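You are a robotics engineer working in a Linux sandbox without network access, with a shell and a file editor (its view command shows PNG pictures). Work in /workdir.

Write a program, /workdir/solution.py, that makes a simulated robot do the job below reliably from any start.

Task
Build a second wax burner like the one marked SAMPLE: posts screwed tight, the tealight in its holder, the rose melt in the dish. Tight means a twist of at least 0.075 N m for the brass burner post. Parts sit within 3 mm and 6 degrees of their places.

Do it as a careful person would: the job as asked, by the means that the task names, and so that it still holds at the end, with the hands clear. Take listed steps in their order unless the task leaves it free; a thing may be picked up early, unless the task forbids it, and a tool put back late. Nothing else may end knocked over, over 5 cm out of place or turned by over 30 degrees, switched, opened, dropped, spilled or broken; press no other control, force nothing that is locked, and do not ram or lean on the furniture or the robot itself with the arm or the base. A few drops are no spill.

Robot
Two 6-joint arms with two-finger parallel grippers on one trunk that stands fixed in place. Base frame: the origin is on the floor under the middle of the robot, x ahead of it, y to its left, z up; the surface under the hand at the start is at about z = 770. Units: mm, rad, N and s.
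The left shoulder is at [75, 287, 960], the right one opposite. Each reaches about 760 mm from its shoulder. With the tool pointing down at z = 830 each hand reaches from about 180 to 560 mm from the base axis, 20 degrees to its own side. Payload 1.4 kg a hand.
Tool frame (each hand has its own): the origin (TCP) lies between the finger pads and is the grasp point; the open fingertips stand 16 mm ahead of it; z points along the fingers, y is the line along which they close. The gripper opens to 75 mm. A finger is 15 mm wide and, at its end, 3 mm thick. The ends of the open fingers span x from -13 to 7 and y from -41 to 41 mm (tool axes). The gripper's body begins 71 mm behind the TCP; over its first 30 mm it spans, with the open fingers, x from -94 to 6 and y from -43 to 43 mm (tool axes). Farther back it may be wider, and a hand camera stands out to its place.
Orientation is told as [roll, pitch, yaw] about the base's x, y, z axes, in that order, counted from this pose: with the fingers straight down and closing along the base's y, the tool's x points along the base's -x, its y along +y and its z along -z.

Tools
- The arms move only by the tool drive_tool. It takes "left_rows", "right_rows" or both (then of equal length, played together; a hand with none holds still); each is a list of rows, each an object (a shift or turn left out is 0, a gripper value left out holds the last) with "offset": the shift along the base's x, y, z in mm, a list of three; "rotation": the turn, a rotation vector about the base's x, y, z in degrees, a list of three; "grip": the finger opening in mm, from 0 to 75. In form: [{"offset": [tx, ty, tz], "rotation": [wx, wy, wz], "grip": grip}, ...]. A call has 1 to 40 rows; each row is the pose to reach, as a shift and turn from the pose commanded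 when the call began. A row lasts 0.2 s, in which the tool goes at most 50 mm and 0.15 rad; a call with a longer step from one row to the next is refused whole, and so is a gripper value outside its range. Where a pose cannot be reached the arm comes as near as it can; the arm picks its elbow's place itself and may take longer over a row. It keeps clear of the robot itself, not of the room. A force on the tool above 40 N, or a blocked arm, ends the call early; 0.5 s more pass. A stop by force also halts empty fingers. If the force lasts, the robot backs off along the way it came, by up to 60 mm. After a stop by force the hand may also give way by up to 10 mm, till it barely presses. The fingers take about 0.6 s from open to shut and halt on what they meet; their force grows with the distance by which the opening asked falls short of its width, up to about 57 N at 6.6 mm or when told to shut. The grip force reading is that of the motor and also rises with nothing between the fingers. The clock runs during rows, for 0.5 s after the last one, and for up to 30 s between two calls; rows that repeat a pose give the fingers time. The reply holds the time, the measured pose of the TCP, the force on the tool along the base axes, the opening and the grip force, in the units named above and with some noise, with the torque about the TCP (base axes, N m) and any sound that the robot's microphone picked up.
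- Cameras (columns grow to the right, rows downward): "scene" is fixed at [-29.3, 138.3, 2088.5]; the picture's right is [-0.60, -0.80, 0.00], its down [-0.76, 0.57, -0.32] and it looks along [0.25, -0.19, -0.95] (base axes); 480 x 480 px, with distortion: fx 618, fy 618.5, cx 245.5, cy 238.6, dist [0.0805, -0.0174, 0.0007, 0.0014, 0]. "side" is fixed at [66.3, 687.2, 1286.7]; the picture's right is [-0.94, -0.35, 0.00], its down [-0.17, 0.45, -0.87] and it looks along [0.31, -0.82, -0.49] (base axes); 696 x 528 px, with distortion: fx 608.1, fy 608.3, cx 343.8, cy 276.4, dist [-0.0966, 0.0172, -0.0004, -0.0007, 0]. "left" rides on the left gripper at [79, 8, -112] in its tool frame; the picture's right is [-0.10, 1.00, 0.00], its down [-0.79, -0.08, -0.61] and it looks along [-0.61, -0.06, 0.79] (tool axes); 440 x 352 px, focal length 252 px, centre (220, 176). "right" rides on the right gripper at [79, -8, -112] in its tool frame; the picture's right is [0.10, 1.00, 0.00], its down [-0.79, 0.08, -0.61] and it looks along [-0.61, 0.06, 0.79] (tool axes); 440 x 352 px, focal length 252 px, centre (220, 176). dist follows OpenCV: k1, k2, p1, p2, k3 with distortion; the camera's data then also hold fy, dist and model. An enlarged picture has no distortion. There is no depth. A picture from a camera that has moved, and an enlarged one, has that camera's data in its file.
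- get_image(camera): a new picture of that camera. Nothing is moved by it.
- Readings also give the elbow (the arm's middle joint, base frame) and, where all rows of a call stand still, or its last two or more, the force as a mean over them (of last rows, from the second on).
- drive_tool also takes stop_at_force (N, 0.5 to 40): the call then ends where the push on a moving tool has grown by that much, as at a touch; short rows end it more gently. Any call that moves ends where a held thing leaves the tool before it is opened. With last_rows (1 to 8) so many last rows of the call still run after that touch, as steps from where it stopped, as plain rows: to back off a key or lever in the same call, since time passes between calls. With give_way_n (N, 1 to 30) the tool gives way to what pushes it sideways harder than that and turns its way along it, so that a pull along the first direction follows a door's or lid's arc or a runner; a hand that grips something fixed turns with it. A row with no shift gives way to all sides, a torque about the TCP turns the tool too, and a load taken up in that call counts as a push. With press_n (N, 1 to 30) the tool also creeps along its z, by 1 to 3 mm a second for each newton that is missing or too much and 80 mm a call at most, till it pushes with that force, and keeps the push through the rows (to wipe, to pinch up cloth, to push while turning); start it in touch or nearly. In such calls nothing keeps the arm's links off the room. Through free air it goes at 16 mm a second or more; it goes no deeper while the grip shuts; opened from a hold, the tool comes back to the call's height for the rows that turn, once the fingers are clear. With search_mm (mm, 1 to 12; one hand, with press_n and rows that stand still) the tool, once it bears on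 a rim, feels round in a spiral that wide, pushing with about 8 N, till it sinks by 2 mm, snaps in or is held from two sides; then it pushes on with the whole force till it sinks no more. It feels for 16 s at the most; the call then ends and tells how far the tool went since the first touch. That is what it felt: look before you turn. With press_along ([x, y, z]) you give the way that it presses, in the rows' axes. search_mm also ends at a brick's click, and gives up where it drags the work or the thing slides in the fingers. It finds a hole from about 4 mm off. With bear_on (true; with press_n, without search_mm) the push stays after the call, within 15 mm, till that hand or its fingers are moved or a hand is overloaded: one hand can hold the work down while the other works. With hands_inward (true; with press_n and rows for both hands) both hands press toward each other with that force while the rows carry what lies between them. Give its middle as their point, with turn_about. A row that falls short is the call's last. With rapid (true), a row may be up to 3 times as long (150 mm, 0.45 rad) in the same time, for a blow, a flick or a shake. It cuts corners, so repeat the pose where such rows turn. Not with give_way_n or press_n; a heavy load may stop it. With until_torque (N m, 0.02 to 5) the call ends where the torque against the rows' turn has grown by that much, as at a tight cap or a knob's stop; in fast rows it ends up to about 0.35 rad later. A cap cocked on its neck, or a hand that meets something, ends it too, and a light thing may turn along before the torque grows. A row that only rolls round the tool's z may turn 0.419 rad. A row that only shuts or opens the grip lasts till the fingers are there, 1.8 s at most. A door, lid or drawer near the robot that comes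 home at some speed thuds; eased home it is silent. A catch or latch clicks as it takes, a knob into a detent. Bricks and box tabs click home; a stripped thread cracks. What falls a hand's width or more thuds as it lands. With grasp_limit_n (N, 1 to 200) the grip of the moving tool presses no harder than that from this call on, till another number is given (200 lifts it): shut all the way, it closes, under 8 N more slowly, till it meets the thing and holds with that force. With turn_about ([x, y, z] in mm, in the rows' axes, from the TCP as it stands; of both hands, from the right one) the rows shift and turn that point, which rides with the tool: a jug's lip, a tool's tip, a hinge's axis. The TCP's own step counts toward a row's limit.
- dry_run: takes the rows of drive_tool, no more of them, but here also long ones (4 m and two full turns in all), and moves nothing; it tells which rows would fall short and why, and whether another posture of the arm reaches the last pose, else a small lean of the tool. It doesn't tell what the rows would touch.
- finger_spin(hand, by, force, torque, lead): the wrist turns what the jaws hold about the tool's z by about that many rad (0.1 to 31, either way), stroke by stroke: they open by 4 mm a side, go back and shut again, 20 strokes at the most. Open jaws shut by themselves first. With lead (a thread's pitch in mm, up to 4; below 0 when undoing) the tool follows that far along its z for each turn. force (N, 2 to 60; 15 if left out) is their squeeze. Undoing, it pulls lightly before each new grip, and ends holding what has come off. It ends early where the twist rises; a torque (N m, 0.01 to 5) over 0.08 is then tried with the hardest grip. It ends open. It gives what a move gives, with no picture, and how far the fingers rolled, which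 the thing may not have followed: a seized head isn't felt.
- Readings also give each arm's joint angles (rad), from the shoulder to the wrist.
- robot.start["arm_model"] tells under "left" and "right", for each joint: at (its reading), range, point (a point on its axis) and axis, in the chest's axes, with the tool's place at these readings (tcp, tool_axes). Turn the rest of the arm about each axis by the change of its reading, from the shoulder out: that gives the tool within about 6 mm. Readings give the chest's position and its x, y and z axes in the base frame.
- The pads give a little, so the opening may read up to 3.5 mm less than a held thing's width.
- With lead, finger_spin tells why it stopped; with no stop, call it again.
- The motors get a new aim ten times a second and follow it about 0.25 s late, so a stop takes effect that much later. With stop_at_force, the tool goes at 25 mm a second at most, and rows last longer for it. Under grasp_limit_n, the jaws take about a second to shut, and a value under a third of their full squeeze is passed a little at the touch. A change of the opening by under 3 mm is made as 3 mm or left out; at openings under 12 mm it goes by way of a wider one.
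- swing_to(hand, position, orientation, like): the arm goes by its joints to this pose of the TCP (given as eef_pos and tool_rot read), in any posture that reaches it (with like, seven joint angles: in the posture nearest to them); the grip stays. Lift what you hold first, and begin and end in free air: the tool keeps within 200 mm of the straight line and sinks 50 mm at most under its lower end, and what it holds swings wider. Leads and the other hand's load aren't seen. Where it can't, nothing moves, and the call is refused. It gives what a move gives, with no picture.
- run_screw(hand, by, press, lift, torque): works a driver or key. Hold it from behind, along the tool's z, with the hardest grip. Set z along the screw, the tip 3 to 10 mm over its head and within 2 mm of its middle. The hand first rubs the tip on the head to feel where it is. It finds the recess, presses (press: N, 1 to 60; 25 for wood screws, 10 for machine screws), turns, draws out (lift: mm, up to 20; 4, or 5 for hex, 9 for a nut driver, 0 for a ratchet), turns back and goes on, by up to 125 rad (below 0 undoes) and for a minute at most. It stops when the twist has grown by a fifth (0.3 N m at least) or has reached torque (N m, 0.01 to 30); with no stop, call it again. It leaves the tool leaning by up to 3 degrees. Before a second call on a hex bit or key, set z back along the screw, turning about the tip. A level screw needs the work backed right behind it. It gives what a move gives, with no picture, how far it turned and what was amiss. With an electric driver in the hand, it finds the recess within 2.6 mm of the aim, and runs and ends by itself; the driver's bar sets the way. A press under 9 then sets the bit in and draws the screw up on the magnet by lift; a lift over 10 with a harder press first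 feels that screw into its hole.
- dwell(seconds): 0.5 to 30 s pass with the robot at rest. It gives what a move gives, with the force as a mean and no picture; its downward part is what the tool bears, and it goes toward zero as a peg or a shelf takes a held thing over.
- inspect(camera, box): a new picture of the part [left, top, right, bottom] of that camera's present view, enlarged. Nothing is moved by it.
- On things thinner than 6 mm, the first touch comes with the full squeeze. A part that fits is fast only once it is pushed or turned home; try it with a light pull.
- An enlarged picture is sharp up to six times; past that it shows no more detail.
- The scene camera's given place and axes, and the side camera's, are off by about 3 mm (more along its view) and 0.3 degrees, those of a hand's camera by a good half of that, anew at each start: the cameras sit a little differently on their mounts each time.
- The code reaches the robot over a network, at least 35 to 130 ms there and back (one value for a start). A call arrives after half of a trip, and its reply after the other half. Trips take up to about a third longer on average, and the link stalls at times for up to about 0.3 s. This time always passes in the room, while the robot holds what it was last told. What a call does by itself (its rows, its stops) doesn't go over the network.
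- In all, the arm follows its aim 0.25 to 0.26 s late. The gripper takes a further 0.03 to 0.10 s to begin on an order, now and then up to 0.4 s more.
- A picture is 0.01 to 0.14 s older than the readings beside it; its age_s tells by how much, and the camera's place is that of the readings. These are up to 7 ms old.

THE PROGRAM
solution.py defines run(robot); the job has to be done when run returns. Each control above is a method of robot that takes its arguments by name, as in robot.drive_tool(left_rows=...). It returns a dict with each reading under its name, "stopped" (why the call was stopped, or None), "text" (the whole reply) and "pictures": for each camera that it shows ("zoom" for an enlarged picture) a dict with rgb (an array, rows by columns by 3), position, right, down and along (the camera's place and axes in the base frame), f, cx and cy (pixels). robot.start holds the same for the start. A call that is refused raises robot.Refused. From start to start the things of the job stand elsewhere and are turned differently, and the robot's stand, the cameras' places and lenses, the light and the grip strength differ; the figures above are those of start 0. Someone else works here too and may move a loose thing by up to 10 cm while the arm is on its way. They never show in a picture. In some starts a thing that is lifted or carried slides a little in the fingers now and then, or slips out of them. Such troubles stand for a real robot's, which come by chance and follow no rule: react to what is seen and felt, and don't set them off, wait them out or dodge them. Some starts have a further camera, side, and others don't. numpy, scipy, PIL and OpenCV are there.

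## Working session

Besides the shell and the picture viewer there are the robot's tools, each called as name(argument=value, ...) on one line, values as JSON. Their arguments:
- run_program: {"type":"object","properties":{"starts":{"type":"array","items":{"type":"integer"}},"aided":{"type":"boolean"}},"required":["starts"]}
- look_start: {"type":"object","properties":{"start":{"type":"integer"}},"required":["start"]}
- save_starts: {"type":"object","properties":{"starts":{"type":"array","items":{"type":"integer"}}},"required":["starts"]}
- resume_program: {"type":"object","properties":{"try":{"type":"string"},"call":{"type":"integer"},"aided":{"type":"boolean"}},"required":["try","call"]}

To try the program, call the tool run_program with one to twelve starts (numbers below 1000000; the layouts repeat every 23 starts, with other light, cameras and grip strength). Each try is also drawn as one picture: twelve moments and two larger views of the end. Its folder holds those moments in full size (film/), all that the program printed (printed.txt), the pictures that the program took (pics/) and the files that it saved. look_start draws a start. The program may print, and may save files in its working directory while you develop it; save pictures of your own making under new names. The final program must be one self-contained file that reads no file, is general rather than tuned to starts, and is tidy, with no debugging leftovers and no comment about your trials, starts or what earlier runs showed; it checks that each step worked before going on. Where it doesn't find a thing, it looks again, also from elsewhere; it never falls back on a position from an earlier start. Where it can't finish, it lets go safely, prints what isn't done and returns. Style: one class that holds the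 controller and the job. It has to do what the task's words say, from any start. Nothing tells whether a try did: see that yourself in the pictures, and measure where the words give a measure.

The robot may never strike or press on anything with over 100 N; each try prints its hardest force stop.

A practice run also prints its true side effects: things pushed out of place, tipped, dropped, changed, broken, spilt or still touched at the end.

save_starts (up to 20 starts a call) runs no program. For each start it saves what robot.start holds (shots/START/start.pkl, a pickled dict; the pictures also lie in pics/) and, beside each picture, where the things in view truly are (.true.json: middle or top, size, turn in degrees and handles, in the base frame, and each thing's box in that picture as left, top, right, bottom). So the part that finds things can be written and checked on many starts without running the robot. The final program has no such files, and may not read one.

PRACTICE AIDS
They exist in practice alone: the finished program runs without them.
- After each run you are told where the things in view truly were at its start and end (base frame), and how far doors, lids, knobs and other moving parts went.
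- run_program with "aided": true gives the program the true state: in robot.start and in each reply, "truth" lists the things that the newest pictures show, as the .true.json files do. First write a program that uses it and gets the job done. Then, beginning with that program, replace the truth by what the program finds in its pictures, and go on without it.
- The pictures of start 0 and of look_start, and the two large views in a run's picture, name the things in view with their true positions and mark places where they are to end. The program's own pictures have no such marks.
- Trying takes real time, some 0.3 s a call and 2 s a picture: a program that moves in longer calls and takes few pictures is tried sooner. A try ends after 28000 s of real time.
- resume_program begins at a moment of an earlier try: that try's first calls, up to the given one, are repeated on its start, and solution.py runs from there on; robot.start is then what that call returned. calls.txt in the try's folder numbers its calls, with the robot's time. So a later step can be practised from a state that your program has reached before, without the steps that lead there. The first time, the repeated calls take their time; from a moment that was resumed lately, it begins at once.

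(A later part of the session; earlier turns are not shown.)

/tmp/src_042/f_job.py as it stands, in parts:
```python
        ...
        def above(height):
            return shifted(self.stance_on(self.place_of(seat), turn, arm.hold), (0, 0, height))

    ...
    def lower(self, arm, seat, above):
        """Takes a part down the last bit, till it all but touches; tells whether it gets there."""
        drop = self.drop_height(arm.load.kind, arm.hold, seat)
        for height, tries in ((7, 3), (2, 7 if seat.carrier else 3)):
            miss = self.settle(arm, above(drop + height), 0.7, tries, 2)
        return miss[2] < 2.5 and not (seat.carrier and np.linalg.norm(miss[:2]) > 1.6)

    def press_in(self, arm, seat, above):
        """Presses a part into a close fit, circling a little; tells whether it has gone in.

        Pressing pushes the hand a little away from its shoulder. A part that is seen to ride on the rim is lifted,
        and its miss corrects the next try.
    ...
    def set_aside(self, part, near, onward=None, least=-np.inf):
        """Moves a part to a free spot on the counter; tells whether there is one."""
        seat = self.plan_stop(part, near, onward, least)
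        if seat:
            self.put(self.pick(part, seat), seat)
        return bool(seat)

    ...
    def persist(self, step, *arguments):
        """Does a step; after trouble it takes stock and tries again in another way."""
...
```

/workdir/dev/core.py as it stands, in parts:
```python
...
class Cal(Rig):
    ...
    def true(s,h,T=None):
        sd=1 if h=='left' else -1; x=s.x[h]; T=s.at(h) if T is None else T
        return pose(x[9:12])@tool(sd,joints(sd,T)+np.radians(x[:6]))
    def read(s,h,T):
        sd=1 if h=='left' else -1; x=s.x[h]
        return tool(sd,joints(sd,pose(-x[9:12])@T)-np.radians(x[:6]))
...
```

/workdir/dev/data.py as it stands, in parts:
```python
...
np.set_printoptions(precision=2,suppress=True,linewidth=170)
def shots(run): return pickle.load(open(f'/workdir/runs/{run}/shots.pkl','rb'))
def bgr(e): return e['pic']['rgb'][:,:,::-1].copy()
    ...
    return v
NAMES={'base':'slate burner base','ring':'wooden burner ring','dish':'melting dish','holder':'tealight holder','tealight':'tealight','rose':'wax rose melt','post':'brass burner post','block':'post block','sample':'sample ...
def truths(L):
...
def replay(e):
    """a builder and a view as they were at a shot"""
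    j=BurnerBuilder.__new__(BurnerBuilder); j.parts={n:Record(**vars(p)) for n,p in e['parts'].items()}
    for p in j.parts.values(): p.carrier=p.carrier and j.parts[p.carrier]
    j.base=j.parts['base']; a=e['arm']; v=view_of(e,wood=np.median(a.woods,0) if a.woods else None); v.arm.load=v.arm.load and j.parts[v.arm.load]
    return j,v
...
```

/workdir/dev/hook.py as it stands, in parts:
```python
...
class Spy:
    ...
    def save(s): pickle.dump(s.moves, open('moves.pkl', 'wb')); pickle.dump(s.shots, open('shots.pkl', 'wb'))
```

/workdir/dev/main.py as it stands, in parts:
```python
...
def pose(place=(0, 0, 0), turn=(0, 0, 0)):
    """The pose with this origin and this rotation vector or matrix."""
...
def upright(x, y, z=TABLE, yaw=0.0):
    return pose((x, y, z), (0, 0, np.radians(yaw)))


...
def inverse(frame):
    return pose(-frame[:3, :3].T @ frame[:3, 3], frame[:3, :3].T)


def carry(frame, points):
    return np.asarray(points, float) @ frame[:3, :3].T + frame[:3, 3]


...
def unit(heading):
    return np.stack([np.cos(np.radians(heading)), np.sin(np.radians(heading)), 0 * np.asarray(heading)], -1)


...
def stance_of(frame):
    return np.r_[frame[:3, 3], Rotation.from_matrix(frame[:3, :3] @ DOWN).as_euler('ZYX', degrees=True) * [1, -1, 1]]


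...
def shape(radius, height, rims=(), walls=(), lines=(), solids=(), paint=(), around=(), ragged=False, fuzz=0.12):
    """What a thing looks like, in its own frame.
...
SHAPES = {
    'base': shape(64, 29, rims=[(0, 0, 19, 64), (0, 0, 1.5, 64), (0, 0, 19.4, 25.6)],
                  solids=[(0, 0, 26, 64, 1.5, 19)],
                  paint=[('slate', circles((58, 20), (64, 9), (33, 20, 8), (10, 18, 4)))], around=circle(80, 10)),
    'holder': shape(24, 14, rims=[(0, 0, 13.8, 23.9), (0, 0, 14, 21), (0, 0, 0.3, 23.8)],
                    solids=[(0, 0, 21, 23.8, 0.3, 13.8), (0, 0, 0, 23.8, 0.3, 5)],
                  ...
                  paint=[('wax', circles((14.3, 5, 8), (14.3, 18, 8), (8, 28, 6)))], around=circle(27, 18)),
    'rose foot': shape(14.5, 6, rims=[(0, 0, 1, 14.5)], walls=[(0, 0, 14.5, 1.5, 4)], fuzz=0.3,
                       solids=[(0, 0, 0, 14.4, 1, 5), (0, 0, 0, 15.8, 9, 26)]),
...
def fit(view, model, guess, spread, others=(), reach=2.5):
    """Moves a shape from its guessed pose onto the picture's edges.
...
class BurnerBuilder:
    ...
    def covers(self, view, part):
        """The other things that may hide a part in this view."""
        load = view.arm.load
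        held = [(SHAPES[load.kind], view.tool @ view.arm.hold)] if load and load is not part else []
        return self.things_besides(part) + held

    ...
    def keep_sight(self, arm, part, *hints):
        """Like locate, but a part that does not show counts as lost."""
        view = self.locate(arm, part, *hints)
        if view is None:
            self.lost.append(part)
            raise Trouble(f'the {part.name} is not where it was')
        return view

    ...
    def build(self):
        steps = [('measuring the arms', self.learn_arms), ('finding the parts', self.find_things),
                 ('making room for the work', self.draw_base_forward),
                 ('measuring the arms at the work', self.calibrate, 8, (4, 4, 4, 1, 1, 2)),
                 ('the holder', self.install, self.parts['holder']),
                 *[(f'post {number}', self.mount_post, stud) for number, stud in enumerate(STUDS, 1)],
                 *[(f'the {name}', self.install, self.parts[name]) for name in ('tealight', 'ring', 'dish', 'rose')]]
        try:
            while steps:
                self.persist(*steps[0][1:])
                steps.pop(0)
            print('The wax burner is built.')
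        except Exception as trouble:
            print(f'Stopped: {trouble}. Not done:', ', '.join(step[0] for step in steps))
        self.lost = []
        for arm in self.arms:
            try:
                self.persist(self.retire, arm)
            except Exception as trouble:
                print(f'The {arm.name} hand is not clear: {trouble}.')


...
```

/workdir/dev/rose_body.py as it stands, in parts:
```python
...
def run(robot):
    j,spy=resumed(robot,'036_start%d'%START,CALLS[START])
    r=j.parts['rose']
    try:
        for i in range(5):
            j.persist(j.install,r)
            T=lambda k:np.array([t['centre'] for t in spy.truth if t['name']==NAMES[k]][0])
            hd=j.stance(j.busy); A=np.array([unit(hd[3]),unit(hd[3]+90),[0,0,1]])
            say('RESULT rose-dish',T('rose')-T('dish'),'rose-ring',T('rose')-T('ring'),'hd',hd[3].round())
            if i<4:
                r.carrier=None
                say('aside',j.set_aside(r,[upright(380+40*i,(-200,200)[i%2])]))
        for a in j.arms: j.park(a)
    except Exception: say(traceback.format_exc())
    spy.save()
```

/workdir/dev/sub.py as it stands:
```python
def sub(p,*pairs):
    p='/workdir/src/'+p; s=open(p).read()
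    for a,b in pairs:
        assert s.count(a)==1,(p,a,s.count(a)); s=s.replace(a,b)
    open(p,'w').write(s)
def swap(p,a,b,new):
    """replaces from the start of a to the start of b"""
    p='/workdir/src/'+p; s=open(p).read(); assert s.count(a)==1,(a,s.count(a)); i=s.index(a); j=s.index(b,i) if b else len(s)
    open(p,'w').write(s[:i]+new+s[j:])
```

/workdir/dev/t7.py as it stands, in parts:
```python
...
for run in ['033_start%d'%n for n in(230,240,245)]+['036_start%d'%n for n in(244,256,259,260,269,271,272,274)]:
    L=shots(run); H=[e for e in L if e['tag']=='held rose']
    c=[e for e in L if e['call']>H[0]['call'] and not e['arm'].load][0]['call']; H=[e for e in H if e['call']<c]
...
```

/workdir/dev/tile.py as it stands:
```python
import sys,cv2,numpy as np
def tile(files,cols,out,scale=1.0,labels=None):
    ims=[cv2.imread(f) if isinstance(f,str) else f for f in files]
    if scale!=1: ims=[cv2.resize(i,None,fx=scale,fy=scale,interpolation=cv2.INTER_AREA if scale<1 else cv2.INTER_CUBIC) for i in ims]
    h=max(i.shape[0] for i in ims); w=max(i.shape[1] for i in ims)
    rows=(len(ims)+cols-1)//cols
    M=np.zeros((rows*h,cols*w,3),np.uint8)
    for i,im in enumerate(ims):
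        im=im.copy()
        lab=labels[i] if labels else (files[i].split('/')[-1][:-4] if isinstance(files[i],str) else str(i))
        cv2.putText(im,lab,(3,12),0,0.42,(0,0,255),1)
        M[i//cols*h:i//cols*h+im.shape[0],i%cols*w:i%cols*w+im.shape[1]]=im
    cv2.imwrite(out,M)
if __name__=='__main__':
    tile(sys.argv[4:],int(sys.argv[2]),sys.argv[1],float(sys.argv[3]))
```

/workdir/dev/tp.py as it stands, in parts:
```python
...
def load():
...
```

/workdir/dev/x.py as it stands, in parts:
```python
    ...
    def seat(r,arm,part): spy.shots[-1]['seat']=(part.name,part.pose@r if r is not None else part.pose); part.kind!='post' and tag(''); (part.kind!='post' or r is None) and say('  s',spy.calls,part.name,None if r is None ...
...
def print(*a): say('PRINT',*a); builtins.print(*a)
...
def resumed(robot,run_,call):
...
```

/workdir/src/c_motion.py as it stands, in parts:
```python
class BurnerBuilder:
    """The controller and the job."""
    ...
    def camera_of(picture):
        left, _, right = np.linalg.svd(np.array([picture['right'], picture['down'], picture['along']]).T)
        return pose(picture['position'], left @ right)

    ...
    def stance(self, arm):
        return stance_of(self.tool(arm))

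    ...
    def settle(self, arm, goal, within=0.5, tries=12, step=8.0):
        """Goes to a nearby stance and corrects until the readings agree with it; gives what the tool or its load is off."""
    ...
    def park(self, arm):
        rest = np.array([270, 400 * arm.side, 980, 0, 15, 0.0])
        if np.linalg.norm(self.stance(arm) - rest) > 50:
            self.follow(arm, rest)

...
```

```bash
cd /workdir/dev; cat > /tmp/q.py <<'E'
from data import *
import glob,re
N={'base':'slate burner base','ring':'wooden burner ring','dish':'melting dish','holder':'tealight holder','tealight':'tealight','rose':'wax rose melt'}
out=[]
for f in sorted(glob.glob('/workdir/runs/0[34]*/shots.pkl')):
    log=open(f.replace('shots.pkl','log.txt')).read()
    if 'is built' not in log: continue
    L=pickle.load(open(f,'rb'))
    H=[e for e in L if e['tag']=='held rose']
    if not H or not L[-1]['truth']: continue
    T={}
    for e in L[-2:]:
        for k,n in N.items():
            for t in e['truth']:
                if t['name']==n: T[k]=t
    e=H[-1]; cam=BurnerBuilder.camera_of(e['pic']); tool=cam@inverse(e['arm'].mount); st=stance_of(tool)
    R=upright(0,0,0,st[3])[:2,:2]
    d=lambda a,b:(np.array(T[a]['centre'][:2])-T[b]['centre'][:2]) if a in T and b in T else np.array([np.nan]*2)
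    print(f[14:27],e['cam'][0],'hd %4.0f tilt %2.0f'%(st[3],st[4]),'rose-dish',d('rose','dish'),'fw',(d('rose','dish')@R).round(1),'rose-base',d('rose','base'),'dish-base',d('dish','base'),'ring-base',d('ring','base'),'te-ho',d('tealight','holder'),'ho-ba',d('holder','base'),T['rose'].get('turn'),T['rose']['size'])
    del L
E
PYTHONPATH=.:$PYTHONPATH python3 /tmp/q.py; cat ../start0/pics/000_scene.json | head -c 600; python3 - <<'E'
import json
for t in json.load(open('/workdir/shots/0/pics/000_scene.true.json')) if __import__('os').path.exists('/workdir/shots/0/pics/000_scene.true.json') else []: print(t)
E
ls ../shots/0 ../shots/0/pics
```

```text
036_start244/ l hd  -50 tilt 18 rose-dish [0. 0.] fw [0. 0.] rose-base [ 0. -1.] dish-base [ 0. -1.] ring-base [0. 0.] te-ho [0. 0.] ho-ba [-1.  0.] None [33.0, 32.0, 34.0]
036_start256/ l hd  -41 tilt 13 rose-dish [-1.  0.] fw [-0.8 -0.7] rose-base [-1. -1.] dish-base [ 0. -1.] ring-base [0. 0.] te-ho [0. 0.] ho-ba [0. 0.] None [33.0, 32.0, 34.0]
036_start269/ l hd  -58 tilt 18 rose-dish [-1. -1.] fw [ 0.3 -1.4] rose-base [ 0. -2.] dish-base [ 1. -1.] ring-base [0. 0.] te-ho [0. 1.] ho-ba [1. 0.] None [33.0, 32.0, 34.0]
036_start274/ l hd  -45 tilt 16 rose-dish [-1.  1.] fw [-1.4 -0. ] rose-base [-1.  0.] dish-base [ 0. -1.] ring-base [-1.  0.] te-ho [ 0. -1.] ho-ba [0. 0.] None [33.0, 32.0, 34.0]
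038_start286/ l hd  -45 tilt 18 rose-dish [-1.  0.] fw [-0.7 -0.7] rose-base [0. 0.] dish-base [1. 0.] ring-base [ 0. -1.] te-ho [0. 0.] ho-ba [1. 0.] None [33.0, 32.0, 34.0]
038_start291/ l hd  -56 tilt 16 rose-dish [ 1. -1.] fw [1.4 0.3] rose-base [ 2. -1.] dish-base [1. 0.] ring-base [1. 0.] te-ho [-1.  0.] ho-ba [0. 0.] None [33.0, 32.0, 34.0]
038_start296/ l hd  -45 tilt 16 rose-dish [1. 0.] fw [0.7 0.7] rose-base [2. 1.] dish-base [1. 1.] ring-base [1. 0.] te-ho [-1.  0.] ho-ba [0. 0.] None [33.0, 32.0, 34.0]
038_start298/ r hd   48 tilt 25 rose-dish [-1.  0.] fw [-0.7  0.7] rose-base [0. 1.] dish-base [1. 1.] ring-base [0. 0.] te-ho [0. 0.] ho-ba [0. 1.] None [33.0, 32.0, 34.0]
042_start1002 r hd   10 tilt 33 rose-dish [ 0. -1.] fw [-0.2 -1. ] rose-base [ 1. -1.] dish-base [1. 0.] ring-base [0. 0.] te-ho [0. 0.] ho-ba [1. 0.] None [33.0, 32.0, 34.0]
042_start1003 l hd  -52 tilt 18 rose-dish [ 2. -2.] fw [2.8 0.3] rose-base [ 1. -1.] dish-base [-1.  1.] ring-base [0. 0.] te-ho [-1.  0.] ho-ba [ 0. -1.] None [33.0, 32.0, 34.0]
042_start1016 l hd  -52 tilt 16 rose-dish [2. 1.] fw [0.4 2.2] rose-base [3. 0.] dish-base [ 1. -1.] ring-base [1. 0.] te-ho [0. 0.] ho-ba [0. 0.] None [33.0, 32.0, 34.0]
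042_start1017 l hd  -53 tilt 15 rose-dish [-1. -1.] fw [ 0.2 -1.4] rose-base [ 0. -2.] dish-base [ 1. -1.] ring-base [0. 0.] te-ho [-1. -1.] ho-ba [-1.  0.] None [33.0, 32.0, 34.0]
042_start1029 l hd  -50 tilt 35 rose-dish [ 2. -1.] fw [2.  0.9] rose-base [ 2. -2.] dish-base [ 0. -1.] ring-base [-1.  0.] te-ho [-1.  0.] ho-ba [0. 0.] None [33.0, 32.0, 34.0]
042_start1058 l hd  -50 tilt 16 rose-dish [-1. -1.] fw [ 0.1 -1.4] rose-base [-2. -1.] dish-base [-1.  0.] ring-base [0. 0.] te-ho [0. 0.] ho-ba [0. 0.] None [33.0, 32.0, 34.0]
042_start288/ l hd  -33 tilt 13 rose-dish [-1. -1.] fw [-0.3 -1.4] rose-base [-1. -1.] dish-base [0. 0.] ring-base [0. 1.] te-ho [ 0. -1.] ho-ba [0. 0.] None [33.0, 32.0, 34.0]
{"position": [-29.3, 138.3, 2088.5], "right": [-0.6011, -0.7992, 0.0], "down": [-0.7581, 0.5702, -0.3166], "along": [0.253, -0.1903, -0.9486], "f": 618.0, "cx": 245.5, "cy": 238.6, "fy": 618.5, "dist": [0.0805, -0.0174, 0.0007, 0.0014, 0], "model": "radial", "age_s": 0.092}time_s
things
../shots/0:
pics
start.pkl

../shots/0/pics:
000_left.json
000_left.png
000_left.true.json
000_right.json
000_right.png
000_right.true.json
000_scene.json
000_scene.png
000_scene.true.json
000_side.json
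000_side.png
000_side.true.json
```

```bash
cd /workdir/dev; cat data.py; cat pk2.py; cat rose_body.py; cat rest_body.py
```

```text
import pickle,glob,sys,os,numpy as np,cv2
sys.path.append('/workdir/dev')
from tile import tile
np.set_printoptions(precision=2,suppress=True,linewidth=170)
def shots(run): return pickle.load(open(f'/workdir/runs/{run}/shots.pkl','rb'))
def bgr(e): return e['pic']['rgb'][:,:,::-1].copy()
def show(ims,cols=4,scale=1.,labels=None): tile(ims,cols,'/workdir/dev/t.png',scale,labels)
import main as M
from main import *
def start_of(run): return int(run.split('start')[1])
def view_of(e,errors=None,wood=None):
    arm=Record(**vars(e['arm']))
    if errors is not None:
        arm.errors=errors
    j=BurnerBuilder.__new__(BurnerBuilder)
    read=j.camera_of(e['pic'])@inverse(arm.mount); tool=j.true_pose(arm,read)
    v=make_view(e['pic'],tool@arm.eye,tool,arm.opening); v.tool=tool; v.read=read; v.arm=arm; v.rgb=e['pic']['rgb']
    v.wood=wood if wood is not None else arm.wood if getattr(arm,'wood',None) is not None else wood_tone(v,[])
    return v
NAMES={'base':'slate burner base','ring':'wooden burner ring','dish':'melting dish','holder':'tealight holder','tealight':'tealight','rose':'wax rose melt','post':'brass burner post','block':'post block','sample':'sample wax burner'}
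def truths(L):
    out={}
    for e in L:
        for t in e['truth'] or []:
            for k,n in NAMES.items():
                if t['name']==n: out.setdefault(k,{})[tuple(t['centre'])]=upright(*t['centre'][:2],t['foot_top_z'][0],t['yaw']+(90 if k in('base','ring','sample') else 0))
    return {k:list(v.values()) for k,v in out.items()}
def draw(v,things,z=2,mask=True):
    im=cv2.resize(v.rgb[:,:,::-1],None,fx=z,fy=z,interpolation=cv2.INTER_CUBIC); eye=v.camera[:3,3]
    for m,f in things:
        P=carry(f,outline(m,carry(inverse(f),eye))[0]); P=P[~hidden(P,eye,things)]
        for u in (project(v,P)+.5)*z-.5: cv2.circle(im,(int(round(u[0])),int(round(u[1]))),1 if z>1 else 0,(0,255,0),-1)
    if mask: cv2.drawContours(im,cv2.findContours(cv2.resize(v.free.astype(np.uint8),None,fx=z,fy=z),cv2.RETR_LIST,cv2.CHAIN_APPROX_NONE)[0],-1,(255,255,0),1)
    return im
RUNS=sorted(os.path.basename(p) for p in glob.glob('/workdir/runs/014_*'))
def replay(e):
    """a builder and a view as they were at a shot"""
    j=BurnerBuilder.__new__(BurnerBuilder); j.parts={n:Record(**vars(p)) for n,p in e['parts'].items()}
    for p in j.parts.values(): p.carrier=p.carrier and j.parts[p.carrier]
    j.base=j.parts['base']; a=e['arm']; v=view_of(e,wood=np.median(a.woods,0) if a.woods else None); v.arm.load=v.arm.load and j.parts[v.arm.load]
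    return j,v
def shot(L,c): return [e for e in L if e['call']==c][0]
def builder(run,call):
    """the whole builder as it was at a call"""
    import mock
    L=shots(run); e=[e for e in L if e['call']<=call][-1]; j=BurnerBuilder(mock.Robot(start_of(run)))
    j.parts={n:Record(**vars(p)) for n,p in e['parts'].items()}
    for p in j.parts.values(): p.carrier=p.carrier and j.parts[p.carrier]
    j.base=j.parts['base']; j.work=j.base.pose
    for a in j.arms:
        old=[x['arm'] for x in L if x['call']<=call and x['arm'].name==a.name][-1]
        for k in('errors','hold','woods','mount','eye','opening'): setattr(a,k,getattr(old,k))
        a.load=old.load and j.parts[old.load] if e['arm'].name==a.name else None
    j.lay_out(); return j
from data import *
ims=[]; lab=[]
for a in sys.argv[1:]:
    run,cs=a.split(':'); L=shots(run)
    for c in map(int,cs.split(',')):
        e=shot(L,c); j,v=replay(e); tag=e['tag']; s=e.get('seen'); things=[]
        if 'things' in e: things=[(SHAPES[k],f) for k,f in e['things']]
        elif tag.startswith('held'): things=[(SHAPES[tag[5:]],v.tool@e['guess'])]
        elif tag: things=[(j.looks_of(j.parts[tag]) if tag in j.parts else SHAPES[tag],s.pose if s else e['guess'])]
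        if 'seat' in e: things.append((SHAPES[e['seat'][0].split()[0]],e['seat'][1]))
        ims.append(cv2.resize(draw(v,things,1),(440,352))); lab.append(f"{run[-3:]} {c} {tag} {'%.2f'%s.score if s else ''}")
show(ims,min(3,len(ims)),1.,lab)
CALLS={259:897,260:768,272:885}
def run(robot):
    j,spy=resumed(robot,'036_start%d'%START,CALLS[START])
    r=j.parts['rose']
    try:
        for i in range(5):
            j.persist(j.install,r)
            T=lambda k:np.array([t['centre'] for t in spy.truth if t['name']==NAMES[k]][0])
            hd=j.stance(j.busy); A=np.array([unit(hd[3]),unit(hd[3]+90),[0,0,1]])
            say('RESULT rose-dish',T('rose')-T('dish'),'rose-ring',T('rose')-T('ring'),'hd',hd[3].round())
            if i<4:
                r.carrier=None
                say('aside',j.set_aside(r,[upright(380+40*i,(-200,200)[i%2])]))
        for a in j.arms: j.park(a)
    except Exception: say(traceback.format_exc())
    spy.save()
def run(robot):
    j,spy=resumed(robot,'030_start22',653)
    try:
        for p in j.riders(j.base):
            if p.kind=='post': p.local[2,3]=20
        for name in ('tealight', 'ring', 'dish', 'rose'): j.persist(j.install, j.parts[name])
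        for arm in j.arms: j.park(arm)
    except Exception: say(traceback.format_exc())
    spy.save()
```

```bash
cd /workdir/dev; python3 pk2.py 042_start1016:931,952,953,969 042_start1029:861,862,877 042_start288:793,808
```

```text
(no output)
```

View /workdir/dev/t.png

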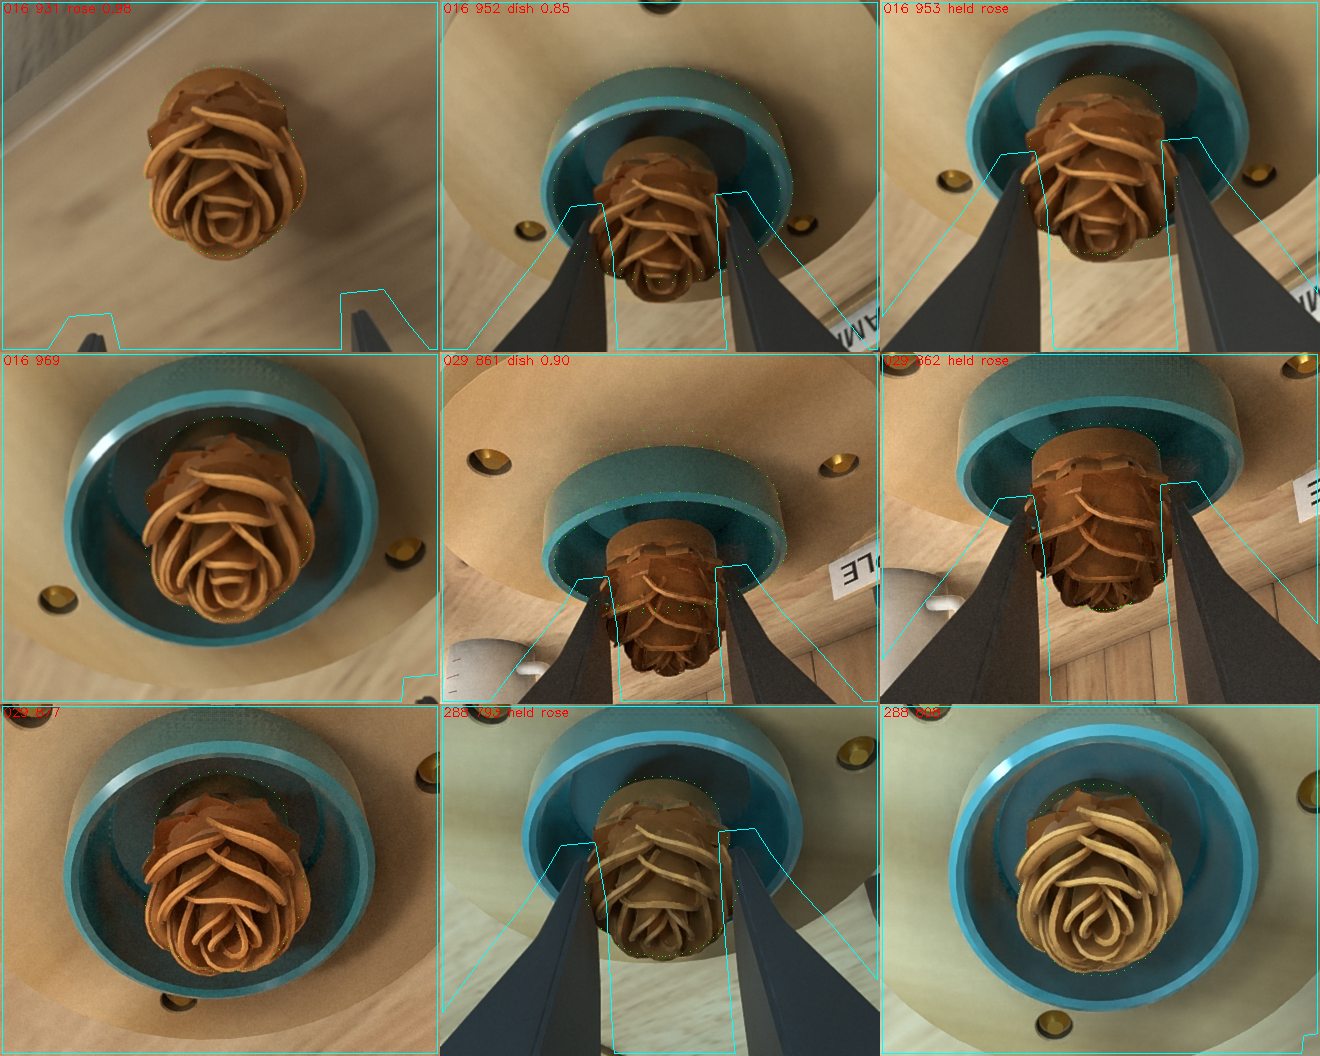

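```bash
cd /workdir/dev; cat > /tmp/e.py <<'E'
from sub import *
sub('f_job.py',('''        """Takes a part down the last bit, till it all but touches; tells whether it gets there."""
''','''        """Takes a part down the last bit, till it all but touches; tells whether it gets there.

        Nothing guides the rose in the wide dish, so there the hand looks and corrects once more.
        """
'''),
("""            miss = self.settle(arm, above(drop + height), 0.7, tries, 2)
""","""            miss = self.settle(arm, above(drop + height), 0.7, tries, 2)
        for _ in range(4 if seat.carrier is self.parts['dish'] else 0):
            self.keep_sight(arm, seat.carrier)
            if np.linalg.norm((above(0) - self.stance(arm))[:2]) < 0.55:
                break
            miss = self.settle(arm, above(drop + 2), 0.5, 3, 2)
"""))
E
PYTHONPATH=. python3 /tmp/e.py; cat > rose_body.py <<'E'
CALLS={1016:928,1029:833,1002:1040}
def run(robot):
    j,spy=resumed(robot,'042_start%d'%START,CALLS[START])
    r=j.parts['rose']
    try:
        for i in range(5):
            j.persist(j.install,r)
            T=lambda k:np.array([t['centre'] for t in spy.truth if t['name']==NAMES[k]][0])
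            hd=j.stance(j.busy); A=np.array([unit(hd[3]),unit(hd[3]+90),[0,0,1]])
            say('RESULT rose-dish',T('rose')-T('dish'),'rose-ring',T('rose')-T('ring'),'hd',hd[3].round())
            if i<4:
                r.carrier=None
                say('aside',j.set_aside(r,[upright(380+40*i,(-200,200)[i%2])]))
        for a in j.arms: j.park(a)
    except Exception: say(traceback.format_exc())
    spy.save()
E
grep 'install rose' ../runs/042_start{1016,1029,1002}/log.txt; head -5 ../runs/042_start1016/calls.txt; sed -n '927,931p' ../runs/042_start1016/calls.txt | cut -c1-150
```

```text
../runs/042_start1016/log.txt:928 2013s install rose
../runs/042_start1029/log.txt:831 1781s install rose
../runs/042_start1002/log.txt:1003 2035s install rose
1 0.1 s get_image
2 0.3 s get_image
3 4.0 s drive_tool
4 7.0 s drive_tool
5 7.2 s get_image
927 2013.7 s inspect
928 2015.0 s inspect
929 2017.5 s drive_tool
930 2020.6 s drive_tool
931 2020.9 s inspect
```

```bash
cd /workdir/dev; sed -i 's/^CALLS=.*/CALLS={1016:928,1029:831,1002:1003}/' rose_body.py; ./mkx rose
```

```text
2139 solution.py
```

resume_program(try="042_start1016", call=928, aided=true)

```text
start 1016: the program ran to its end; ended at 2121 s after 61 calls; force stops 0; side effects: none; picture: runs/044_start1016/film.png
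truly, at the start (base frame, mm): slate burner base middle [497.0, 5.0, 784.0], turned 65.0 degrees; tealight holder middle [367.0, 73.0, 777.0], turned 89.0 degrees; tealight middle [367.0, -3.0, 778.0], turned 142.0 degrees; wooden burner ring middle [442.0, -246.0, 776.0], turned 65.0 degrees; melting dish middle [371.0, 165.0, 782.0], turned -179.0 degrees; wax rose melt middle [285.0, 173.0, 787.0], turned -94.0 degrees; brass burner post middle [541.0, 291.0, 824.0], turned -123.0 degrees; brass burner post middle [511.0, 245.0, 824.0], turned -123.0 degrees; brass burner post middle [481.0, 199.0, 824.0], turned -123.0 degrees; post block middle [511.0, 245.0, 781.0], turned -123.0 degrees; small candle box middle [618.0, 280.0, 1147.0], turned -85.0 degrees; small candle box middle [628.0, 190.0, 1147.0], turned -95.0 degrees; small candle box middle [618.0, 90.0, 1147.0], turned -92.0 degrees; sample wax burner middle [632.0, -180.0, 846.0], turned -90.0 degrees
truly, at the end (base frame, mm): slate burner base middle [334.0, -53.0, 784.0], turned 33.0 degrees; tealight holder middle [334.0, -53.0, 793.0], turned 17.0 degrees; tealight middle [334.0, -53.0, 799.0], turned 85.0 degrees; wooden burner ring middle [335.0, -53.0, 881.0], turned 153.0 degrees; melting dish middle [335.0, -54.0, 887.0], turned 144.0 degrees; wax rose melt middle [336.0, -54.0, 896.0], turned -116.0 degrees; brass burner post middle [314.0, -94.0, 838.0], turned -149.0 degrees; brass burner post middle [309.0, -14.0, 838.0], turned 132.0 degrees; brass burner post middle [380.0, -50.0, 838.0], turned -142.0 degrees; measuring jug middle [415.0, -532.0, 830.0], turned 70.0 degrees; post block middle [502.0, 245.0, 781.0], turned -123.0 degrees; six-petal silicone mould middle [628.0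, -350.0, 1119.0], turned 90.0 degrees; nine-petal silicone mould middle [628.0, -460.0, 1119.0], turned 120.0 degrees; small candle box middle [618.0, 280.0, 1147.0], turned -85.0 degrees; top hutch drawer middle [427.0, -250.0, 604.0], slid to 0.0 (shut 0.0, open 368.0); small candle box middle [628.0, 190.0, 1147.0], turned -95.0 degrees
truly, parts that move: top hutch drawer slides from 0 (shut) to 368 (open) mm: 0 at the start, 0 to 0 on the way, 0 at the end; left hutch door turns from 0 (shut) to 108 (open) degrees: 0 at the start, 0 to 0 on the way, 0 at the end; middle hutch drawer slides from 0 (shut) to 368 (open) mm: 0 at the start, 0 to 0 on the way, 0 at the end
```

resume_program(try="042_start1029", call=831, aided=true)

```text
start 1029: the program ran to its end; ended at 1903 s after 72 calls; force stops 0; side effects: none; picture: runs/045_start1029/film.png
truly, at the start (base frame, mm): slate burner base middle [568.0, 46.0, 784.0], turned 105.0 degrees; tealight holder middle [399.0, 20.0, 777.0], turned -114.0 degrees; tealight middle [378.0, -220.0, 778.0], turned 25.0 degrees; wooden burner ring middle [506.0, -175.0, 776.0], turned 119.0 degrees; melting dish middle [373.0, 150.0, 782.0], turned 155.0 degrees; wax rose melt middle [591.0, 345.0, 787.0], turned 9.0 degrees; brass burner post middle [448.0, 353.0, 824.0], turned -92.0 degrees; brass burner post middle [446.0, 298.0, 824.0], turned -92.0 degrees; brass burner post middle [444.0, 243.0, 824.0], turned -92.0 degrees; post block middle [446.0, 298.0, 781.0], turned -92.0 degrees
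truly, at the end (base frame, mm): slate burner base middle [368.0, -58.0, 784.0], turned 89.0 degrees; tealight holder middle [368.0, -58.0, 793.0], turned -149.0 degrees; tealight middle [367.0, -58.0, 799.0], turned 73.0 degrees; wooden burner ring middle [367.0, -58.0, 881.0], turned 89.0 degrees; melting dish middle [368.0, -59.0, 887.0], turned 124.0 degrees; wax rose melt middle [371.0, -60.0, 896.0], turned -46.0 degrees; brass burner post middle [391.0, -19.0, 838.0], turned 168.0 degrees; brass burner post middle [322.0, -57.0, 838.0], turned -103.0 degrees; brass burner post middle [390.0, -98.0, 838.0], turned -65.0 degrees; measuring jug middle [465.0, -482.0, 830.0], turned 70.0 degrees; post block middle [437.0, 295.0, 781.0], turned -94.0 degrees; nine-petal silicone mould middle [678.0, -410.0, 1119.0], turned 120.0 degrees; small candle box middle [668.0, 330.0, 1147.0], turned -85.0 degrees; small candle box middle [678.0, 420.0, 1147.0], turned -90.0 degrees; six-petal silicone mould middle [678.0, -300.0, 1119.0], turned 90.0 degrees; four-petal silicone mould middle [678.0, -530.0, 1119.0], turned 150.0 degrees
truly, parts that move: top hutch drawer slides from 0 (shut) to 368 (open) mm: 0 at the start, 0 to 0 on the way, 0 at the end; left hutch door turns from 0 (shut) to 108 (open) degrees: 0 at the start, 0 to 0 on the way, 0 at the end; middle hutch drawer slides from 0 (shut) to 368 (open) mm: 0 at the start, 0 to 0 on the way, 0 at the end
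```

```bash
cd /workdir; ls -d runs/04[4-9]*; for r in runs/04[4-9]*; do echo $r; grep -E 'RESULT|!!!|lower|Trace|  s ' $r/log.txt | cut -c1-150; done
```

```text
runs/044_start1016
runs/045_start1029
runs/044_start1016
  lower 37 True [0.2 0.1 1.8] drop 0.0 [-0.3, 0.4, 0.3]
  s 44 rose (array([ 1.1, -1.5,  0. ]), '0.1') [-0.4 -1.   0.2]
RESULT rose-dish [1. 0. 9.] rose-ring [ 1. -1. 15.] hd -60.0
  s 49 rose (array([0., 1., 0.]), '0.2') [-1.5  0.7  0.3]
RESULT rose-dish [1. 0. 9.] rose-ring [ 1. -1. 15.] hd 120.0
  s 52 rose (array([0. , 0.8, 0. ]), '0.2') [-1.6  1.   0.3]
RESULT rose-dish [1. 0. 9.] rose-ring [ 1. -1. 15.] hd 120.0
  s 55 rose (array([-0. ,  0.9,  0. ]), '0.3') [-1.5  0.9  0.3]
RESULT rose-dish [1. 0. 9.] rose-ring [ 1. -1. 15.] hd 120.0
  s 58 rose (array([0.2, 0.9, 0. ]), '0.2') [-1.   0.3  0.5]
RESULT rose-dish [1. 0. 9.] rose-ring [ 1. -1. 15.] hd 120.0
runs/045_start1029
  lower 48 True [ 0.2 -0.5  1.3] drop 0.0 [2.2, -1.5, -0.1]
  s 55 rose (array([2.7, 2.2, 0.1]), '0.3') [-1.1  0.1  0.5]
RESULT rose-dish [ 3. -1.  9.] rose-ring [ 4. -2. 15.] hd -45.0
  s 60 rose (array([1.2, 3.7, 0. ]), '0.4') [-0.4  1.8  0.6]
RESULT rose-dish [ 3. -1.  9.] rose-ring [ 4. -2. 15.] hd 45.0
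  s 63 rose (array([1.5, 3.8, 0. ]), '0.4') [-0.2  1.9  0.7]
RESULT rose-dish [ 3. -1.  9.] rose-ring [ 4. -2. 15.] hd 45.0
  s 66 rose (array([1.2, 3.7, 0. ]), '0.4') [0.1 0.9 0.8]
RESULT rose-dish [ 3. -1.  9.] rose-ring [ 4. -2. 15.] hd 45.0
  s 69 rose (array([1.1, 3.7, 0. ]), '0.4') [0.4 0.6 0.7]
RESULT rose-dish [ 3. -1.  9.] rose-ring [ 4. -2. 15.] hd 45.0
```

```bash
cd /workdir/dev; cat > /tmp/q.py <<'E'
from data import *
import glob,re
E=[]
for f in sorted(glob.glob('/workdir/runs/0[34]*/shots.pkl')):
    if 'rose (array' not in open(f.replace('shots.pkl','log.txt')).read(): continue
    L=pickle.load(open(f,'rb'))
    E+=[(f[14:27],e) for e in L if e.get('seat',[0])[0]=='rose' and e['truth']][:3]
    del L
pickle.dump(E,open('/tmp/rose.pkl','wb')); print(len(E))
E
PYTHONPATH=.:$PYTHONPATH python3 /tmp/q.py; cat > /tmp/q2.py <<'E'
from data import *
E=pickle.load(open('/tmp/rose.pkl','rb'))
full=SHAPES['rose']; foot=SHAPES['rose foot']; R=[]
for n,e in E:
    j,v=replay(e); T={k:np.array([t['centre'] for t in e['truth'] if t['name']==NAMES[k]][0]) for k in('rose','dish')}
    p=j.parts['rose']; d=j.parts['dish']; ray=p.pose[:3,3]-v.camera[:3,3]; hd=np.degrees(np.arctan2(ray[1],ray[0])); A=upright(0,0,0,hd)[:2,:2]
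    row=[]
    for var in range(3):
        m=Record(**vars(full)); M.SHAPES['rose foot']=foot
        if var>=1: M.SHAPES['rose foot']=shape(1,1,rims=[(0,0,5000,1)])
        if var==2: m.rims=[(0,0,5,15)]+m.rims[1:]
        s=fit(v,m,p.pose,(2,2,.3,1,1,.01),j.covers(v,p),3); c=carry(s.pose,(0,0,17))
        row+=list(((c-d.pose[:3,3])[:2]-(T['rose']-T['dish'])[:2])@A)+[s.match]
    R.append(row); print(n,'%.0f'%np.degrees(np.arctan2(np.hypot(*ray[:2]),-ray[2])),np.round(row,1))
print(np.mean(R,0),np.std(R,0))
E
PYTHONPATH=.:$PYTHONPATH python3 /tmp/q2.py
```

```text
35
032_start22/s 36 [2.1 0.1 0.9 2.1 0.1 0.9 2.7 0.  0.8]
033_start230/ 35 [0.9 0.4 0.6 1.1 0.4 0.6 2.2 0.5 0.8]
033_start240/ 37 [ 2.3 -0.9  0.6  2.3 -0.9  0.6  2.7 -0.9  0.8]
033_start240/ 27 [ 1.1 -0.3  0.8  1.1 -0.3  0.8  0.9 -0.4  0.9]
033_start240/ 27 [ 2.1 -0.1  0.8  2.1 -0.1  0.8  1.8 -0.2  1. ]
033_start241/ 27 [3.2 0.8 0.7 3.2 0.8 0.7 2.7 0.9 0.9]
033_start241/ 26 [ 3.6 -0.2  0.9  2.8 -0.2  0.9  2.2 -0.1  1. ]
033_start241/ 27 [2.  0.2 0.7 2.  0.2 0.7 1.5 0.6 0.8]
033_start245/ 18 [ 1.1 -0.2  0.9  1.1 -0.2  0.9  0.9 -0.2  0.9]
033_start245/ 36 [0.1 0.7 0.6 0.6 0.8 0.6 1.5 0.6 0.8]
036_start244/ 37 [ 0.2 -0.1  0.5  1.1  0.3  0.5  1.7  0.   0.7]
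036_start256/ 26 [ 2.1 -0.1  0.6  2.1 -0.1  0.6  1.6 -0.4  0.8]
036_start259/ 26 [3.4 0.4 0.7 2.4 0.3 0.7 2.  0.4 0.9]
036_start260/ 27 [ 2.7 -0.3  0.7  1.4 -0.1  0.7  1.2 -0.1  1. ]
036_start269/ 27 [1.8 0.2 0.7 1.8 0.2 0.7 1.7 0.2 0.9]
036_start272/ 27 [1.7 0.3 0.7 1.7 0.3 0.7 1.4 0.2 0.9]
036_start274/ 36 [2.7 0.6 0.6 2.7 0.6 0.6 3.2 0.4 0.8]
037_start260/ 27 [ 2.4 -0.1  0.7  1.3  0.   0.7  1.1  0.   0.9]
038_start286/ 37 [1.9 0.5 0.5 1.9 0.5 0.5 2.3 0.3 0.8]
038_start291/ 36 [ 1.1 -0.4  0.6  1.1 -0.4  0.6  1.9 -0.3  0.9]
038_start296/ 27 [ 1.6 -0.1  0.6  1.6 -0.1  0.6  1.2  0.1  0.8]
038_start298/ 36 [ 3.2 -1.   0.7  3.2 -1.   0.7  2.1 -0.9  1. ]
042_start1002 36 [1.2 0.5 0.6 2.1 0.5 0.6 2.7 0.5 0.9]
042_start1003 36 [ 0.2 -0.6  0.5  0.2 -0.6  0.5  1.7 -0.3  0.8]
042_start1016 36 [ 1.3 -1.2  0.6  1.3 -1.2  0.6  2.2 -0.9  0.9]
042_start1017 36 [1.2 0.6 0.6 1.2 0.6 0.6 1.7 0.4 0.9]
042_start1029 36 [-0.1  0.3  0.6  0.4  0.7  0.6  1.2  0.4  0.9]
042_start1058 36 [ 0.7 -0.2  0.5  1.6  0.4  0.5  2.2  0.1  0.8]
042_start288/ 27 [3.  0.  0.8 3.  0.  0.8 2.7 0.1 1. ]
044_start1016 36 [ 1.4 -0.5  0.6  1.4 -0.5  0.6  2.3 -0.3  0.9]
044_start1016 18 [1.3 0.3 0.9 1.3 0.3 0.9 1.2 0.3 0.9]
044_start1016 17 [1.2 0.4 0.9 1.2 0.4 0.9 1.1 0.4 0.9]
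045_start1029 36 [ 0.4 -0.1  0.6  1.1  0.4  0.6  1.3  0.2  0.8]
045_start1029 27 [1.7 0.6 0.7 1.7 0.6 0.7 1.3 0.5 0.9]
045_start1029 27 [1.7 0.2 0.7 1.7 0.2 0.7 1.2 0.1 0.9]
[1.68 0.02 0.68 1.68 0.09 0.68 1.81 0.07 0.87] [0.96 0.47 0.12 0.73 0.49 0.12 0.6  0.42 0.07]
```

```bash
cd /workdir/dev; cat > /tmp/q2.py <<'E'
from data import *
E=pickle.load(open('/tmp/rose.pkl','rb'))
full=SHAPES['rose']; foot=SHAPES['rose foot']; R=[]
for n,e in E:
    j,v=replay(e); T={k:np.array([t['centre'] for t in e['truth'] if t['name']==NAMES[k]][0]) for k in('rose','dish')}
    p=j.parts['rose']; d=j.parts['dish']; ray=p.pose[:3,3]-v.camera[:3,3]; hd=np.degrees(np.arctan2(ray[1],ray[0])); A=upright(0,0,0,hd)[:2,:2]
    row=[]
    for var in range(4):
        m=Record(**vars(full)); M.SHAPES['rose foot']=shape(1,1,rims=[(0,0,5000,1)])
        m.rims=[m.rims[1:],[(0,0,8,15.3)]+m.rims[2:],[(0,0,10,15)]+m.rims[2:],[(0,0,9,15.3),(0,0,21,16.4),(0,0,29,14),(0,0,34,7)]][var]
        s=fit(v,m,p.pose,(2,2,.3,1,1,.01),j.covers(v,p),3); c=carry(s.pose,(0,0,17))
        row+=list(((c-d.pose[:3,3])[:2]-(T['rose']-T['dish'])[:2])@A)+[s.match]
    R.append(row)
print(np.mean(R,0),np.std(R,0),np.min(R,0),sep='\n')
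E
PYTHONPATH=.:$PYTHONPATH python3 /tmp/q2.py
```

```text
[1.02 0.05 0.92 1.24 0.07 0.93 0.53 0.05 0.91 0.17 0.03 0.88]
[0.53 0.46 0.04 0.51 0.45 0.04 0.55 0.45 0.03 0.51 0.47 0.06]
[ 0.23 -0.99  0.81  0.46 -0.99  0.79 -0.24 -0.86  0.85 -0.7  -1.2   0.69]
```

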